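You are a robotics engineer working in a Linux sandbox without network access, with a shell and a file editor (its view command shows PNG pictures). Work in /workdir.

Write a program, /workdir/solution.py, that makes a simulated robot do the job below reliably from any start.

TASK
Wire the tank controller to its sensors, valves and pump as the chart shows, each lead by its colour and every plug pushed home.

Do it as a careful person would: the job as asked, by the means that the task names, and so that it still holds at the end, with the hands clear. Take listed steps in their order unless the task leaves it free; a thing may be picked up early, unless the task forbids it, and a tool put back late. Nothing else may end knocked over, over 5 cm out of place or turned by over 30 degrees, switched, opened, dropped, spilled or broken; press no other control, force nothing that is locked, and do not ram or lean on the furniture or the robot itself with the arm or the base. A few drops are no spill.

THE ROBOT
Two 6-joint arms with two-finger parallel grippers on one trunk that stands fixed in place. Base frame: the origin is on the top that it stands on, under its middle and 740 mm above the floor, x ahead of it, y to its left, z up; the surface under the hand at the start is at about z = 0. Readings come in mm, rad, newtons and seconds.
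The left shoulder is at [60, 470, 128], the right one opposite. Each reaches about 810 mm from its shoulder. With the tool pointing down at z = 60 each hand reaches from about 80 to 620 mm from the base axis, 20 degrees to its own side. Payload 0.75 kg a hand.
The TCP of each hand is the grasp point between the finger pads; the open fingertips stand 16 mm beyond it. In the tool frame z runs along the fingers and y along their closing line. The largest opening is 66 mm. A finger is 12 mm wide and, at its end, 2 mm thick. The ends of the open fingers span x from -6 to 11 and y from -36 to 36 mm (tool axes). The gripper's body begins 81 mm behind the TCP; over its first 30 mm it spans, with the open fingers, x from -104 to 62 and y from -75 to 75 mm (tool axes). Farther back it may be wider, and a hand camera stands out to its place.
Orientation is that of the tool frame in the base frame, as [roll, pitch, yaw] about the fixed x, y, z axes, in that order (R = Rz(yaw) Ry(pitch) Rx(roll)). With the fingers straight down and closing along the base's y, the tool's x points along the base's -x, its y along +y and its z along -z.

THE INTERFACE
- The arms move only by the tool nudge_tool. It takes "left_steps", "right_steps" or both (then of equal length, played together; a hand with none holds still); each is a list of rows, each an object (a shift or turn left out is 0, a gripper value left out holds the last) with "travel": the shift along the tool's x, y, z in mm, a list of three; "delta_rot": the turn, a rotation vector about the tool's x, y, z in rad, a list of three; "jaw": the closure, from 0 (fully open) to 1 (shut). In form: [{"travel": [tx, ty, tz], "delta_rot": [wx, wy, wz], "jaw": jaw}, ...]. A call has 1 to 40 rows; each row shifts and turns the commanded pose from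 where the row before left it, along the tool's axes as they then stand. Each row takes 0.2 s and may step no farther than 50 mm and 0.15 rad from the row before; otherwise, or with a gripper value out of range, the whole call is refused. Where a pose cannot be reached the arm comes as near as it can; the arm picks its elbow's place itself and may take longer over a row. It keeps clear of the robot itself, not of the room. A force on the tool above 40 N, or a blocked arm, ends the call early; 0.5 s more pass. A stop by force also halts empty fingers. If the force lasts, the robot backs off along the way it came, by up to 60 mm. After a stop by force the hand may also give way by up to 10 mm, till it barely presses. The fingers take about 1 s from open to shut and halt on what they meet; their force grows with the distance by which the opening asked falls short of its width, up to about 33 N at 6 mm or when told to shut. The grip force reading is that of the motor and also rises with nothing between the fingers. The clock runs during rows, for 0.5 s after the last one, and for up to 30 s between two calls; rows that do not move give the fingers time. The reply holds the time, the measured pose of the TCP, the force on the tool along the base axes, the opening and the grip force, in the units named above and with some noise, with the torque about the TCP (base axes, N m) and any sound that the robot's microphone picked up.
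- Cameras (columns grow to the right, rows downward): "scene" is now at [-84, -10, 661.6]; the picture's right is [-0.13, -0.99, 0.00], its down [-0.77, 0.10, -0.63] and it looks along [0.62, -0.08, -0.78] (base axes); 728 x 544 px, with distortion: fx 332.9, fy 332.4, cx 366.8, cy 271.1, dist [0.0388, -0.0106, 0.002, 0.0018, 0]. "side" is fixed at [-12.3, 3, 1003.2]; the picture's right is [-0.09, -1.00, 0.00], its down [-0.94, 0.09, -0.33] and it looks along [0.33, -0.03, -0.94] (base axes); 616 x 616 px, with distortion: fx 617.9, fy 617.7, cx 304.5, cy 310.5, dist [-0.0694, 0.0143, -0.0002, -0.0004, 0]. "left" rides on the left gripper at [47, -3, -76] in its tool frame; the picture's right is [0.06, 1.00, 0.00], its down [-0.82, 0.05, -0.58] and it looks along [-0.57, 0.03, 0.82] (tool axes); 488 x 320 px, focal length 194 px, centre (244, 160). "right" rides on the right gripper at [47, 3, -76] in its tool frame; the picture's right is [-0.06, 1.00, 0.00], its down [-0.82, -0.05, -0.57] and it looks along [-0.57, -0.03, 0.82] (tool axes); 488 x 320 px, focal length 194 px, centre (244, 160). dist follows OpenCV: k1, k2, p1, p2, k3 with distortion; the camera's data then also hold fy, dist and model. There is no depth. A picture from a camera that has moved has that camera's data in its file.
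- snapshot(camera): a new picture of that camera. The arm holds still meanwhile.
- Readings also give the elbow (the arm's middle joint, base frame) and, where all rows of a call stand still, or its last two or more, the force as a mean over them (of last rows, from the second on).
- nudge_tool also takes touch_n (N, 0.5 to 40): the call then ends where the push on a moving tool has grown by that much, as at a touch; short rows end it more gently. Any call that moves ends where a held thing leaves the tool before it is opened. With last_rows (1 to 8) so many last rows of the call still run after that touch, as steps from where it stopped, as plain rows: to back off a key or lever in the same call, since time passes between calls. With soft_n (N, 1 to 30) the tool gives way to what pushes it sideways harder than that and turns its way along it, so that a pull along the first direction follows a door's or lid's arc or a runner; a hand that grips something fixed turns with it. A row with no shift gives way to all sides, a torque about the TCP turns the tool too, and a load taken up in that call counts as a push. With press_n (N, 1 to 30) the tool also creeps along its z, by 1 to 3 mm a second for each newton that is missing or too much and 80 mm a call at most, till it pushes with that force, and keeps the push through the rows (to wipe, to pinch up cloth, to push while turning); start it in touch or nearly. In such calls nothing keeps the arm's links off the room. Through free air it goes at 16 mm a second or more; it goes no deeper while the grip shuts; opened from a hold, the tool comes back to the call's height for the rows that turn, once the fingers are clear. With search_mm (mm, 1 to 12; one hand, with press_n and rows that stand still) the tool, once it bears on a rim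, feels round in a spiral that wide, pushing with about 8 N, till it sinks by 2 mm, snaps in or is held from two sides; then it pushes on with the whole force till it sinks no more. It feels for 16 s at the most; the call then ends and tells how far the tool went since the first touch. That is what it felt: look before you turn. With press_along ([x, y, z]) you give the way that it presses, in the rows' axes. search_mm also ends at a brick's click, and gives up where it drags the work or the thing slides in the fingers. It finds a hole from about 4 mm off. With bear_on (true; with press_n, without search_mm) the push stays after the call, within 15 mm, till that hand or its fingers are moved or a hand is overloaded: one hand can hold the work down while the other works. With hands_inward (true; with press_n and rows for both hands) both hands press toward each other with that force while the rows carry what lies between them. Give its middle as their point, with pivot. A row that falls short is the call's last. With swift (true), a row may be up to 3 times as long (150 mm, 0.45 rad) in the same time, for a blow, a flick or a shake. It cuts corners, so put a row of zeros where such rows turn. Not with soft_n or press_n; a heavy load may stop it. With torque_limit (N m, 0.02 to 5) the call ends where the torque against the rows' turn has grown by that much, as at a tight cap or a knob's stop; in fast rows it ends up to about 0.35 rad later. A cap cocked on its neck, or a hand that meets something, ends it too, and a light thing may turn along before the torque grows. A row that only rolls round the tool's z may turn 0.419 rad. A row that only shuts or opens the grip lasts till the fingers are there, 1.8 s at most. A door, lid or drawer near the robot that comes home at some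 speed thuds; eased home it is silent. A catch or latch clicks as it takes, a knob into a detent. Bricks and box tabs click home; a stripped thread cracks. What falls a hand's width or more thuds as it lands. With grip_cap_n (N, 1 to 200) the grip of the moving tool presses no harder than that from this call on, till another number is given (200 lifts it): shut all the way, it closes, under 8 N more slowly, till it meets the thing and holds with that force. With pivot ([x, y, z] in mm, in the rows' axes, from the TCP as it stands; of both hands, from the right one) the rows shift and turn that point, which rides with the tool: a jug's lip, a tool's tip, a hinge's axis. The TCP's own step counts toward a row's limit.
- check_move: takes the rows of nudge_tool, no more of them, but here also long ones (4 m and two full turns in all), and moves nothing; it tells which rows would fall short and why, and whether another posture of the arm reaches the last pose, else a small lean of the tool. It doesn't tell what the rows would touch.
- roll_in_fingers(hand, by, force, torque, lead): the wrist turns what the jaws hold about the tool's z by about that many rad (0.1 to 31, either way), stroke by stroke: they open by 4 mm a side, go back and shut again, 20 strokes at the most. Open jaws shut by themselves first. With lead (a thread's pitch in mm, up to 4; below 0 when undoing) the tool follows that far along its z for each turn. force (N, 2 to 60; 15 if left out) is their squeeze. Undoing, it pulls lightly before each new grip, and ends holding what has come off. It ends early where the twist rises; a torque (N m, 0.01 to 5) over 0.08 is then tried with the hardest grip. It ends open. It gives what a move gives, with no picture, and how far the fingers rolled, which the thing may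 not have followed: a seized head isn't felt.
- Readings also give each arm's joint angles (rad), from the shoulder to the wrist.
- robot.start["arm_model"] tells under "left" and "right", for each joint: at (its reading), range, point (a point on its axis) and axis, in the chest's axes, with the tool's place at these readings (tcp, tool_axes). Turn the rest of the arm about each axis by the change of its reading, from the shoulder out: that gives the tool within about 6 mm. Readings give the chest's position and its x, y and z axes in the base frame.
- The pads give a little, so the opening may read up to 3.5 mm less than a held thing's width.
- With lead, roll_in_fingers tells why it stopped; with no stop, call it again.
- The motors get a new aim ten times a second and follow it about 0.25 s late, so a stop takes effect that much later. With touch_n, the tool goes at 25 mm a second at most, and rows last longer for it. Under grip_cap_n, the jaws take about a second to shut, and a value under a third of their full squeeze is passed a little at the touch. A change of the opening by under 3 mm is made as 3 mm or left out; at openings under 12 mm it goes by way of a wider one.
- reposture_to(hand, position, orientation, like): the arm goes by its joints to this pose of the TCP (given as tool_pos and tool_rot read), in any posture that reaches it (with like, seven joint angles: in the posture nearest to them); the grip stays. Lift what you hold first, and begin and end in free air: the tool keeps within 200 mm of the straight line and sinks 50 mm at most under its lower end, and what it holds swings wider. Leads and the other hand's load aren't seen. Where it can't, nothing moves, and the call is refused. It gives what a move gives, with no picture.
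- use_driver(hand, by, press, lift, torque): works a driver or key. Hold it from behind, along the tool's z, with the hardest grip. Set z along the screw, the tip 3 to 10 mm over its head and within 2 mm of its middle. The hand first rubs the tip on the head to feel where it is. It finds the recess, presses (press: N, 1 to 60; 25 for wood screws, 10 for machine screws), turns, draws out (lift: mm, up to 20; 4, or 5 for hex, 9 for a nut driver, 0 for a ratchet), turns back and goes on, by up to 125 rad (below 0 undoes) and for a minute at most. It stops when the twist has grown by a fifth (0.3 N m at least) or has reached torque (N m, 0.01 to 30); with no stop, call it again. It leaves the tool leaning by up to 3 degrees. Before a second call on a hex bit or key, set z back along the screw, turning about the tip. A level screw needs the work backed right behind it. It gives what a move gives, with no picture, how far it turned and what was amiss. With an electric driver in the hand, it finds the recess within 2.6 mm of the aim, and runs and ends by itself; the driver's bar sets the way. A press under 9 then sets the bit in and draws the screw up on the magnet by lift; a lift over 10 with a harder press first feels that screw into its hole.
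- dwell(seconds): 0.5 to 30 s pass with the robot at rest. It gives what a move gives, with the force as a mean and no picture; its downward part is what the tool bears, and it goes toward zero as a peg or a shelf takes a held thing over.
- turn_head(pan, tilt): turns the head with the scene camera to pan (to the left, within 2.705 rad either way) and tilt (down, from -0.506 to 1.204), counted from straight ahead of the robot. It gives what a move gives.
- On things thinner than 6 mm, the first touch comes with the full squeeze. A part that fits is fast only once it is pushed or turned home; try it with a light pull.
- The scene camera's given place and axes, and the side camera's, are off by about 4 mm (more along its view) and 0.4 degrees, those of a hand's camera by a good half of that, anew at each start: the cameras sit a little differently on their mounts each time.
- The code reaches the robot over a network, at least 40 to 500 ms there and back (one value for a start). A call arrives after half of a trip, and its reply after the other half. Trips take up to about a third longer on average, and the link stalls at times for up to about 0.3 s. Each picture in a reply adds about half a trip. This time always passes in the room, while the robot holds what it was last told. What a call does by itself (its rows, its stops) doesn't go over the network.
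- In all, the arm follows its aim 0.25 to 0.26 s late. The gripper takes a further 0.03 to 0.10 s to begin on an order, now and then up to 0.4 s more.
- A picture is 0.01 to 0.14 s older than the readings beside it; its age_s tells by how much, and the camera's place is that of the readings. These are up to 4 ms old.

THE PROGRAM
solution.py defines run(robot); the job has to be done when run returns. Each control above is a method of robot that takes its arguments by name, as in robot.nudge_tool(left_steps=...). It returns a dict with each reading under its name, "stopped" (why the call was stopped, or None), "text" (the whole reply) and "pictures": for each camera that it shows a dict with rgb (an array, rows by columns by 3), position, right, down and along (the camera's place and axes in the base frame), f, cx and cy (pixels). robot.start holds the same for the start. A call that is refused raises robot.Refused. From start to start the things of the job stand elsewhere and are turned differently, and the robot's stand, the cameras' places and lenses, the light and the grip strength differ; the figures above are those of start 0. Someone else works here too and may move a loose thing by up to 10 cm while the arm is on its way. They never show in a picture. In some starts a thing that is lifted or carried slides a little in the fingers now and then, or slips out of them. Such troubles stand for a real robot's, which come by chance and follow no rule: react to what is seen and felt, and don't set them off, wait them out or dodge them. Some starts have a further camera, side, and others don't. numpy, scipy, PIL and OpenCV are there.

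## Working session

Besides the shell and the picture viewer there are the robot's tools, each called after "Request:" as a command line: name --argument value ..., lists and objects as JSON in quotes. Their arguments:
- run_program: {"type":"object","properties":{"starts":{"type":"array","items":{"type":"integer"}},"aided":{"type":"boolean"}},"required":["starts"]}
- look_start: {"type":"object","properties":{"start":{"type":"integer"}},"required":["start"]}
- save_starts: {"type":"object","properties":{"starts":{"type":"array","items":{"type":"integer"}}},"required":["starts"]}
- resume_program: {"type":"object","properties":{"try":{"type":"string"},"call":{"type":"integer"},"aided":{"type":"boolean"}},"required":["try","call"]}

Start 0 reads:
time_s: 0.0
left_tool_pos: [342.6, 81.1, 242.1]
left_tool_rot: [3.128, -0.01, 3.135]
left_force: [0.1, 0.0, -0.1]
left_ft_torque: [0.03, 0.01, -0.01]
left_grip_width: 66.0
left_gripper_force: 0.1
left_joint angles: [0.942, 0.492, 0.0, 0.817, 0.002, 1.85, 0.934]
left_elbow: [173.9, 313.1, 364.0]
right_tool_pos: [311.0, -165.6, 243.2]
right_tool_rot: [-3.131, -0.009, -3.136]
right_force: [0.1, 0.2, 0.0]
right_ft_torque: [0.01, -0.01, 0.01]
right_grip_width: 66.0
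right_gripper_force: 0.1
right_joint angles: [0.881, 0.133, 0.0, 1.353, 0.0, 1.672, 0.874]
right_elbow: [122.8, -393.9, 418.0]
chest position: [-0.1, -0.0, 128.0]
chest axes: [[1.0, -0.0002, 0.0], [0.0002, 1.0, 0.0], [0.0, 0.0, 1.0]]
head pan, tilt: [-0.133, 0.894]
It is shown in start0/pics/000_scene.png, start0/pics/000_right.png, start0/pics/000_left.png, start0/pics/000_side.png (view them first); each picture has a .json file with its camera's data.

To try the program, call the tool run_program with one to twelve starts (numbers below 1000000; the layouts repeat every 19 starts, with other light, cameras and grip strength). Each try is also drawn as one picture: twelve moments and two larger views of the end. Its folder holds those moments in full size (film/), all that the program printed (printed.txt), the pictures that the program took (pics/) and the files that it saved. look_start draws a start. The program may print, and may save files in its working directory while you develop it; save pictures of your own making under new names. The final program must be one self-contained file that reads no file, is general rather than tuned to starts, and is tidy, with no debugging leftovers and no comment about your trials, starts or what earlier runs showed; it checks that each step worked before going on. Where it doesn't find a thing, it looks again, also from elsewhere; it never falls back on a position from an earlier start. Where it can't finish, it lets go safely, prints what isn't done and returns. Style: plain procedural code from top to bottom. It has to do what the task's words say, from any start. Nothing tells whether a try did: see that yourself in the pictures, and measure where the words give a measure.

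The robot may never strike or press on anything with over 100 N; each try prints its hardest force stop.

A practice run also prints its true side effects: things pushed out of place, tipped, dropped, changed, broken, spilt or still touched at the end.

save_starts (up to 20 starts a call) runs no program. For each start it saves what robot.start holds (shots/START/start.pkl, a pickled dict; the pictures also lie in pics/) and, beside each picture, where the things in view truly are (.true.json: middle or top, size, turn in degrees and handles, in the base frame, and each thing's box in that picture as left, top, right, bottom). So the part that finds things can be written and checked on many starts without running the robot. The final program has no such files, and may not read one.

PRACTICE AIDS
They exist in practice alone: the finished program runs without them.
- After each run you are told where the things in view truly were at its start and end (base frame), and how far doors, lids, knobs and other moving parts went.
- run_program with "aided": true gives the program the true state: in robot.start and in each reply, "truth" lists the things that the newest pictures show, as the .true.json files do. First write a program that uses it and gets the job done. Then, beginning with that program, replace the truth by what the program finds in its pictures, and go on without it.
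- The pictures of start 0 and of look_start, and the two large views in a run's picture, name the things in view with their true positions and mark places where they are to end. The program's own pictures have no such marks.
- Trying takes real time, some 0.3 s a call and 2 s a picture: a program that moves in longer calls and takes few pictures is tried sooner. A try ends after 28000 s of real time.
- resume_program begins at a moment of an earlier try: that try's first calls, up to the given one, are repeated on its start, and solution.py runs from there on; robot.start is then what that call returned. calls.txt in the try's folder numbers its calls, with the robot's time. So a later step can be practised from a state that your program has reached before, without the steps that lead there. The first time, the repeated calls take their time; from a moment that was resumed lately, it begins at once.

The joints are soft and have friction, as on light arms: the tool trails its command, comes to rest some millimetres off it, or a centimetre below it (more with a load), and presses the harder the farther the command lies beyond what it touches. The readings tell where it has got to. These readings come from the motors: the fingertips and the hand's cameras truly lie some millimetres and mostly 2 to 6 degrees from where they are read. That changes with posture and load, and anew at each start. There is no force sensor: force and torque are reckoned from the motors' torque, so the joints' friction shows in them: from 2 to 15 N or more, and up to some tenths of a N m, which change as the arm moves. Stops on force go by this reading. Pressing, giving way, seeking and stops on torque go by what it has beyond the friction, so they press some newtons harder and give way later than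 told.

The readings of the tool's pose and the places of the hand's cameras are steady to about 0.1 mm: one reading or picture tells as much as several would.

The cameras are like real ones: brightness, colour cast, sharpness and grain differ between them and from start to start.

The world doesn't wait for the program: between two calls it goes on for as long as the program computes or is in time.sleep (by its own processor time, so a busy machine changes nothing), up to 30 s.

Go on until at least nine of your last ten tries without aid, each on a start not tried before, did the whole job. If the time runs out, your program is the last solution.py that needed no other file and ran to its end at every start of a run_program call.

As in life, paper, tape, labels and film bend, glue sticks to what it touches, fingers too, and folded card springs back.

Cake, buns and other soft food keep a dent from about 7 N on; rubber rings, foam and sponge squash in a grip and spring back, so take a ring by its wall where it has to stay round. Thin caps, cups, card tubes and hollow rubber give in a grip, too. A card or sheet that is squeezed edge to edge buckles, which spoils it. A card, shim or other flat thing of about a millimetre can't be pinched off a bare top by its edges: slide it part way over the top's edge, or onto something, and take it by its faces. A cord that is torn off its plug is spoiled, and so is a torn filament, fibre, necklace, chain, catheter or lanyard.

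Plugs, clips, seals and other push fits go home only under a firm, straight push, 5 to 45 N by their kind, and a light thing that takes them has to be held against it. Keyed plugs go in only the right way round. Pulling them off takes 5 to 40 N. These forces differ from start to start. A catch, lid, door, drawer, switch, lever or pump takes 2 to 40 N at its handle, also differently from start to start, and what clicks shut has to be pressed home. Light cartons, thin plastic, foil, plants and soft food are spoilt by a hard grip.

```bash
cd /workdir; ls -laR . | head -50; cat start0/pics/*.json; nproc; free -g; python3 -c "import cv2, numpy, scipy; print(cv2.__version__, numpy.__version__, scipy.__version__)"; python3 --version; pip list 2>/dev/null
```

```text
.:
total 16
drwxr-xr-x  4 agent agent 4096 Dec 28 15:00 .
drwxr-xr-x 22 root  root  4096 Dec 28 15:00 ..
drwxr-xr-x  2 agent agent 4096 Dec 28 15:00 pics
drwxr-xr-x  3 agent agent 4096 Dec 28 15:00 start0

./pics:
total 8
drwxr-xr-x 2 agent agent 4096 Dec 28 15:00 .
drwxr-xr-x 4 agent agent 4096 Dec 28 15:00 ..

./start0:
total 12
drwxr-xr-x 3 agent agent 4096 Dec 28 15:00 .
drwxr-xr-x 4 agent agent 4096 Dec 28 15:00 ..
drwxr-xr-x 2 agent agent 4096 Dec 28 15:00 pics

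./start0/pics:
total 1536
drwxr-xr-x 2 agent agent   4096 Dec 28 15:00 .
drwxr-xr-x 3 agent agent   4096 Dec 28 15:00 ..
-rw-r--r-- 1 agent agent    193 Jan  1  1970 000_left.json
-rw-r--r-- 1 agent agent 207836 Jan  1  1970 000_left.png
-rw-r--r-- 1 agent agent    196 Jan  1  1970 000_right.json
-rw-r--r-- 1 agent agent 253032 Jan  1  1970 000_right.png
-rw-r--r-- 1 agent agent    271 Jan  1  1970 000_scene.json
-rw-r--r-- 1 agent agent 564817 Jan  1  1970 000_scene.png
-rw-r--r-- 1 agent agent    274 Jan  1  1970 000_side.json
-rw-r--r-- 1 agent agent 517934 Jan  1  1970 000_side.png
{"position": [296.5, 78.3, 317.3], "right": [-0.0531, 0.9985, 0.0134], "down": [0.8232, 0.0361, 0.5666], "along": [0.5653, 0.0411, -0.8239], "f": 193.5, "cx": 244.0, "cy": 160.0, "age_s": 0.02}{"position": [264.3, -162.8, 319.9], "right": [0.0545, 0.9984, -0.0121], "down": [0.8225, -0.0381, 0.5674], "along": [0.566, -0.0409, -0.8233], "f": 193.5, "cx": 244.0, "cy": 160.0, "age_s": 0.05}{"position": [-84.0, -10.0, 661.6], "right": [-0.1316, -0.9913, 0.0], "down": [-0.7722, 0.1025, -0.627], "along": [0.6216, -0.0825, -0.779], "f": 332.9, "cx": 366.8, "cy": 271.1, "fy": 332.4, "dist": [0.0388, -0.0106, 0.002, 0.0018, 0], "model": "radial", "age_s": 0.037}{"position": [-12.3, 3.0, 1003.2], "right": [-0.091, -0.9959, 0.0], "down": [-0.9394, 0.0858, -0.3318], "along": [0.3304, -0.0302, -0.9434], "f": 617.9, "cx": 304.5, "cy": 310.5, "fy": 617.7, "dist": [-0.0694, 0.0143, -0.0002, -0.0004, 0], "model": "radial", "age_s": 0.088}2
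               total        used        free      shared  buff/cache   available
Mem:               3           0           3           0           0           3
Swap:              0           0           0
4.12.0 2.3.5 1.16.1
Python 3.13.15
```

View /workdir/start0/pics/000_scene.png

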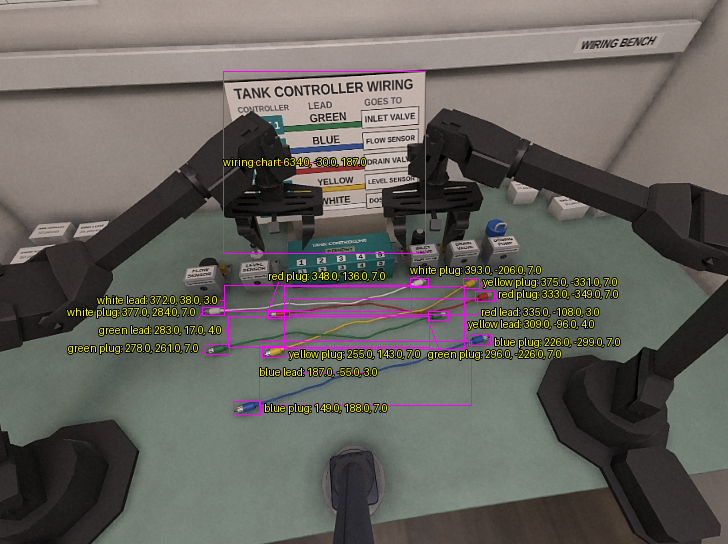

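View /workdir/start0/pics/000_side.png

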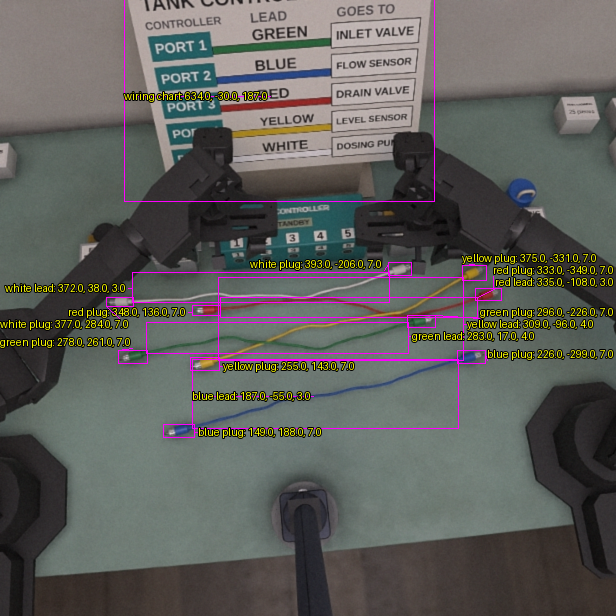

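View /workdir/start0/pics/000_left.png

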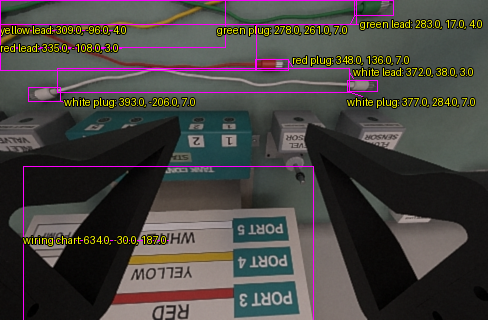

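View /workdir/start0/pics/000_right.png

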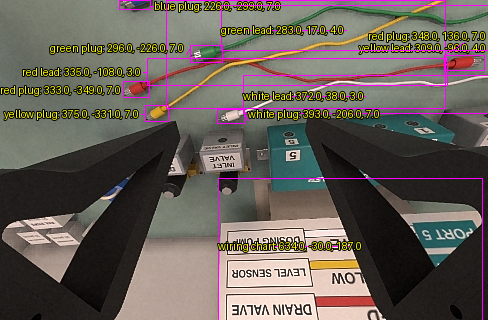

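Request:
save_starts --starts '[0,1,2,3,4,5,6,7,8,9,10,11,12,13,14,15,16,17,18]'

```text
shots/0: start.pkl, pics/000_scene.true.json, pics/000_right.true.json, pics/000_left.true.json, pics/000_side.true.json
shots/1: start.pkl, pics/000_scene.true.json, pics/000_right.true.json, pics/000_left.true.json, pics/000_side.true.json
shots/2: start.pkl, pics/000_scene.true.json, pics/000_right.true.json, pics/000_left.true.json, pics/000_side.true.json
shots/3: start.pkl, pics/000_scene.true.json, pics/000_right.true.json, pics/000_left.true.json, pics/000_side.true.json
shots/4: start.pkl, pics/000_scene.true.json, pics/000_right.true.json, pics/000_left.true.json, pics/000_side.true.json
shots/5: start.pkl, pics/000_scene.true.json, pics/000_right.true.json, pics/000_left.true.json, pics/000_side.true.json
shots/6: start.pkl, pics/000_scene.true.json, pics/000_right.true.json, pics/000_left.true.json, pics/000_side.true.json
shots/7: start.pkl, pics/000_scene.true.json, pics/000_right.true.json, pics/000_left.true.json, pics/000_side.true.json
shots/8: start.pkl, pics/000_scene.true.json, pics/000_right.true.json, pics/000_left.true.json, pics/000_side.true.json
shots/9: start.pkl, pics/000_scene.true.json, pics/000_right.true.json, pics/000_left.true.json, pics/000_side.true.json
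shots/10: start.pkl, pics/000_scene.true.json, pics/000_right.true.json, pics/000_left.true.json, pics/000_side.true.json
shots/11: start.pkl, pics/000_scene.true.json, pics/000_right.true.json, pics/000_left.true.json, pics/000_side.true.json
shots/12: start.pkl, pics/000_scene.true.json, pics/000_right.true.json, pics/000_left.true.json, pics/000_side.true.json
shots/13: start.pkl, pics/000_scene.true.json, pics/000_right.true.json, pics/000_left.true.json, pics/000_side.true.json
shots/14: start.pkl, pics/000_scene.true.json, pics/000_right.true.json, pics/000_left.true.json, pics/000_side.true.json
shots/15: start.pkl, pics/000_scene.true.json, pics/000_right.true.json, pics/000_left.true.json, pics/000_side.true.json
shots/16: start.pkl, pics/000_scene.true.json, pics/000_right.true.json, pics/000_left.true.json, pics/000_side.true.json
shots/17: start.pkl, pics/000_scene.true.json, pics/000_right.true.json, pics/000_left.true.json, pics/000_side.true.json
shots/18: start.pkl, pics/000_scene.true.json, pics/000_right.true.json, pics/000_left.true.json, pics/000_side.true.json
```

```bash
cd /workdir; ls -R shots/0; cat shots/0/pics/000_scene.true.json; echo; python3 -c "
import pickle
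d=pickle.load(open('shots/0/start.pkl','rb'))
for k,v in d.items():
    if k=='pictures':
        for c,p in v.items(): print(c,{kk:(vv if kk!='rgb' else vv.shape) for kk,vv in p.items()})
    else: print(k,':',v)
"
```

```text
shots/0:
pics
start.pkl

shots/0/pics:
000_left.json
000_left.png
000_left.true.json
000_right.json
000_right.png
000_right.true.json
000_scene.json
000_scene.png
000_scene.true.json
000_side.json
000_side.png
000_side.true.json
{"time_s": 0.0, "things": [{"name": "blue lead", "centre": [187.0, -55.0, 3.0], "corners": [[222.0, -277.0, 7.0], [152.0, 167.0, 7.0], [152.0, 167.0, 7.0], [222.0, -277.0, 7.0]], "top_z": 7.0, "box": [259, 341, 471, 405]}, {"name": "blue plug", "centre": [149.0, 188.0, 7.0], "size": [15.0, 15.0, 48.0], "yaw": -178.0, "tilt": 90, "foot_top_z": [0.0, 15.0], "box": [233, 401, 260, 414]}, {"name": "blue plug", "centre": [226.0, -299.0, 7.0], "size": [15.0, 15.0, 48.0], "yaw": -177.0, "tilt": 90, "foot_top_z": [0.0, 15.0], "box": [469, 334, 490, 345]}, {"name": "yellow lead", "centre": [309.0, -96.0, 4.0], "corners": [[367.0, -311.0, 7.0], [260.0, 122.0, 7.0], [260.0, 122.0, 7.0], [367.0, -311.0, 7.0]], "top_z": 7.0, "box": [284, 286, 464, 349]}, {"name": "yellow plug", "centre": [255.0, 143.0, 7.0], "size": [15.0, 15.0, 48.0], "yaw": -173.0, "tilt": 90, "foot_top_z": [0.0, 15.0], "box": [262, 346, 285, 357]}, {"name": "yellow plug", "centre": [375.0, -331.0, 7.0], "size": [15.0, 15.0, 48.0], "yaw": -173.0, "tilt": 90, "foot_top_z": [0.0, 15.0], "box": [463, 278, 479, 288]}, {"name": "green lead", "centre": [283.0, 17.0, 4.0], "corners": [[293.0, -205.0, 7.0], [282.0, 240.0, 7.0], [282.0, 240.0, 7.0], [293.0, -205.0, 7.0]], "top_z": 7.0, "box": [228, 316, 429, 347]}, {"name": "green plug", "centre": [278.0, 261.0, 7.0], "size":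 [15.0, 15.0, 48.0], "yaw": -176.0, "tilt": 90, "foot_top_z": [0.0, 15.0], "box": [205, 344, 229, 354]}, {"name": "green plug", "centre": [296.0, -226.0, 7.0], "size": [15.0, 15.0, 48.0], "yaw": -174.0, "tilt": 90, "foot_top_z": [0.0, 15.0], "box": [428, 311, 448, 320]}, {"name": "red lead", "centre": [335.0, -108.0, 3.0], "corners": [[348.0, 114.0, 7.0], [348.0, 114.0, 7.0], [328.0, -328.0, 7.0], [328.0, -328.0, 7.0]], "top_z": 7.0, "box": [289, 298, 477, 314]}, {"name": "red plug", "centre": [348.0, 136.0, 7.0], "size": [15.0, 15.0, 48.0], "yaw": 170.0, "tilt": 90, "foot_top_z": [0.0, 15.0], "box": [268, 310, 289, 318]}, {"name": "red plug", "centre": [333.0, -349.0, 7.0], "size": [15.0, 15.0, 48.0], "yaw": -171.0, "tilt": 90, "foot_top_z": [0.0, 15.0], "box": [475, 291, 494, 301]}, {"name": "white lead", "centre": [372.0, 38.0, 3.0], "corners": [[388.0, -185.0, 7.0], [376.0, 263.0, 7.0], [376.0, 263.0, 7.0], [388.0, -185.0, 7.0]], "top_z": 7.0, "box": [224, 285, 411, 311]}, {"name": "white plug", "centre": [377.0, 284.0, 7.0], "size": [15.0, 15.0, 48.0], "yaw": 169.0, "tilt": 90, "foot_top_z": [0.0, 15.0], "box": [202, 307, 224, 315]}, {"name": "white plug", "centre": [393.0, -206.0, 7.0], "size": [15.0, 15.0, 48.0], "yaw": -176.0, "tilt": 90, "foot_top_z": [0.0, 15.0], "box": [410, 278, 428, 287]}, {"name": "wiring chart", "centre": [634.0, -30.0, 187.0], "size": [420.0, 185.0, 373.0], "yaw": -90.0, "tilt": 0, "foot_top_z": [0.0, 373.0], "box": [223, 71, 425, 253]}]}
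stopped : None
text : time_s: 0.0
left_tool_pos: [342.6, 81.1, 242.1]
left_tool_rot: [3.128, -0.01, 3.135]
left_force: [0.1, 0.0, -0.1]
left_ft_torque: [0.03, 0.01, -0.01]
left_grip_width: 66.0
left_gripper_force: 0.1
left_joint angles: [0.942, 0.492, 0.0, 0.817, 0.002, 1.85, 0.934]
left_elbow: [173.9, 313.1, 364.0]
right_tool_pos: [311.0, -165.6, 243.2]
right_tool_rot: [-3.131, -0.009, -3.136]
right_force: [0.1, 0.2, 0.0]
right_ft_torque: [0.01, -0.01, 0.01]
right_grip_width: 66.0
right_gripper_force: 0.1
right_joint angles: [0.881, 0.133, 0.0, 1.353, 0.0, 1.672, 0.874]
right_elbow: [122.8, -393.9, 418.0]
chest position: [-0.1, -0.0, 128.0]
chest axes: [[1.0, -0.0002, 0.0], [0.0002, 1.0, 0.0], [0.0, 0.0, 1.0]]
head pan, tilt: [-0.133, 0.894]
time_s : 0.0
left_tool_pos : [342.6, 81.1, 242.1]
left_tool_rot : [3.128, -0.01, 3.135]
left_force : [0.1, 0.0, -0.1]
left_ft_torque : [0.03, 0.01, -0.01]
left_grip_width : 66.0
left_gripper_force : 0.1
left_joint angles : [0.942, 0.492, 0.0, 0.817, 0.002, 1.85, 0.934]
left_elbow : [173.9, 313.1, 364.0]
right_tool_pos : [311.0, -165.6, 243.2]
right_tool_rot : [-3.131, -0.009, -3.136]
right_force : [0.1, 0.2, 0.0]
right_ft_torque : [0.01, -0.01, 0.01]
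right_grip_width : 66.0
right_gripper_force : 0.1
right_joint angles : [0.881, 0.133, 0.0, 1.353, 0.0, 1.672, 0.874]
right_elbow : [122.8, -393.9, 418.0]
chest position : [-0.1, -0.0, 128.0]
chest axes : [[1.0, -0.0002, 0.0], [0.0002, 1.0, 0.0], [0.0, 0.0, 1.0]]
head pan, tilt : [-0.133, 0.894]
scene {'position': array([-84. , -10. , 661.6]), 'right': array([-0.1316, -0.9913,  0.    ]), 'down': array([-0.7722,  0.1025, -0.627 ]), 'along': array([ 0.6216, -0.0825, -0.779 ]), 'f': 332.9, 'cx': 366.8, 'cy': 271.1, 'fy': 332.4, 'dist': array([ 0.0388, -0.0106,  0.002 ,  0.0018,  0.    ]), 'model': 'radial', 'age_s': 0.037, 'rgb': (544, 728, 3)}
right {'position': array([ 264.3, -162.8,  319.9]), 'right': array([ 0.0545,  0.9984, -0.0121]), 'down': array([ 0.8225, -0.0381,  0.5674]), 'along': array([ 0.566 , -0.0409, -0.8233]), 'f': 193.5, 'cx': 244.0, 'cy': 160.0, 'age_s': 0.05, 'rgb': (320, 488, 3)}
left {'position': array([296.5,  78.3, 317.3]), 'right': array([-0.0531,  0.9985,  0.0134]), 'down': array([0.8232, 0.0361, 0.5666]), 'along': array([ 0.5653,  0.0411, -0.8239]), 'f': 193.5, 'cx': 244.0, 'cy': 160.0, 'age_s': 0.02, 'rgb': (320, 488, 3)}
side {'position': array([ -12.3,    3. , 1003.2]), 'right': array([-0.091 , -0.9959,  0.    ]), 'down': array([-0.9394,  0.0858, -0.3318]), 'along': array([ 0.3304, -0.0302, -0.9434]), 'f': 617.9, 'cx': 304.5, 'cy': 310.5, 'fy': 617.7, 'dist': array([-0.0694,  0.0143, -0.0002, -0.0004,  0.    ]), 'model': 'radial', 'age_s': 0.088, 'rgb': (616, 616, 3)}
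arm_model : {'left': {'at': [0.94195, 0.49288, 0.0, 0.81629, 0.00087, 1.84953, 0.93427], 'range': [[-3.05433, 3.05433], [-1.81514, 1.22173], [0.0, 0.0], [0.03491, 3.10669], [-3.05433, 3.05433], [-1.8326, 2.19911], [-3.05433, 3.05433]], 'point': [[60.0, 470.0, -48.0], [60.0, 470.0, 0.0], [60.0, 470.0, 0.0], [174.3, 312.8, 236.2], [288.0, 156.6, 287.9], [344.8, 78.4, 313.8], [343.7, 79.8, 209.0]], 'axis': [[0.0, 0.0, -1.0], [0.8087, 0.5882, 0.0], [0.0, 0.0, 0.0], [0.8087, 0.5882, 0.0], [-0.5682, 0.7812, -0.2587], [0.8088, 0.588, -0.0009], [0.0108, -0.0133, 0.9999]], 'slides': [False, False, False, False, False, False, False], 'tcp': [342.7, 81.1, 114.1], 'tool_axes': [[-0.9999, 0.007, 0.0101], [0.0072, 0.9999, 0.0132], [-0.01, 0.0133, -0.9999]]}, 'right': {'at': [0.88087, 0.13247, 0.0, 1.35298, 0.0007, 1.67115, 0.87493], 'range': [[-3.05433, 3.05433], [-1.81514, 1.22173], [0.0, 0.0], [0.03491, 3.10669], [-3.05433, 3.05433], [-1.8326, 2.19911], [-3.05433, 3.05433]], 'point': [[60.0, -470.0, -48.0], [60.0, -470.0, 0.0], [60.0, -470.0, 0.0], [122.8, -393.9, 289.5], [249.6, -240.2, 306.6], [313.0, -163.4, 315.2], [312.0, -164.5, 210.4]], 'axis': [[0.0, 0.0, 1.0], [-0.7713, 0.6365, 0.0], [0.0, 0.0, 0.0], [-0.7713, 0.6365, 0.0], [0.6342, 0.7685, 0.0854], [-0.7713, 0.6364, 0.0007], [-0.01, -0.0111, -0.9999]], 'slides': [False, False, False, False, False, False, False], 'tcp': [311.1, -165.6, 115.4], 'tool_axes': [[-0.9999, -0.0052, 0.0093], [-0.0053, 0.9999, -0.011], [-0.0093, -0.0111, -0.9999]]}}
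```

```bash
cd /workdir; mkdir -p v; cat > mont.py <<'E'
import cv2,sys,numpy as np
def mont(ims,cols,path):
    h=max(i.shape[0] for i in ims); w=max(i.shape[1] for i in ims)
    rows=(len(ims)+cols-1)//cols
    M=np.zeros((rows*h,cols*w,3),np.uint8)
    for k,i in enumerate(ims):
        r,c=divmod(k,cols); M[r*h:r*h+i.shape[0],c*w:c*w+i.shape[1]]=i
    cv2.imwrite(path,M)
E
python3 -c "
from mont import *
for g in range(4):
    ims=[cv2.imread(f'shots/{s}/pics/000_scene.png') for s in range(g*6,min(19,g*6+6))]
    mont(ims,3,f'v/scene{g}.png')
im=cv2.imread('shots/0/pics/000_scene.png')
cv2.imwrite('v/z.png',cv2.resize(im[200:430,170:540],None,fx=4,fy=4,interpolation=cv2.INTER_CUBIC))
"
```

```text
(no output)
```

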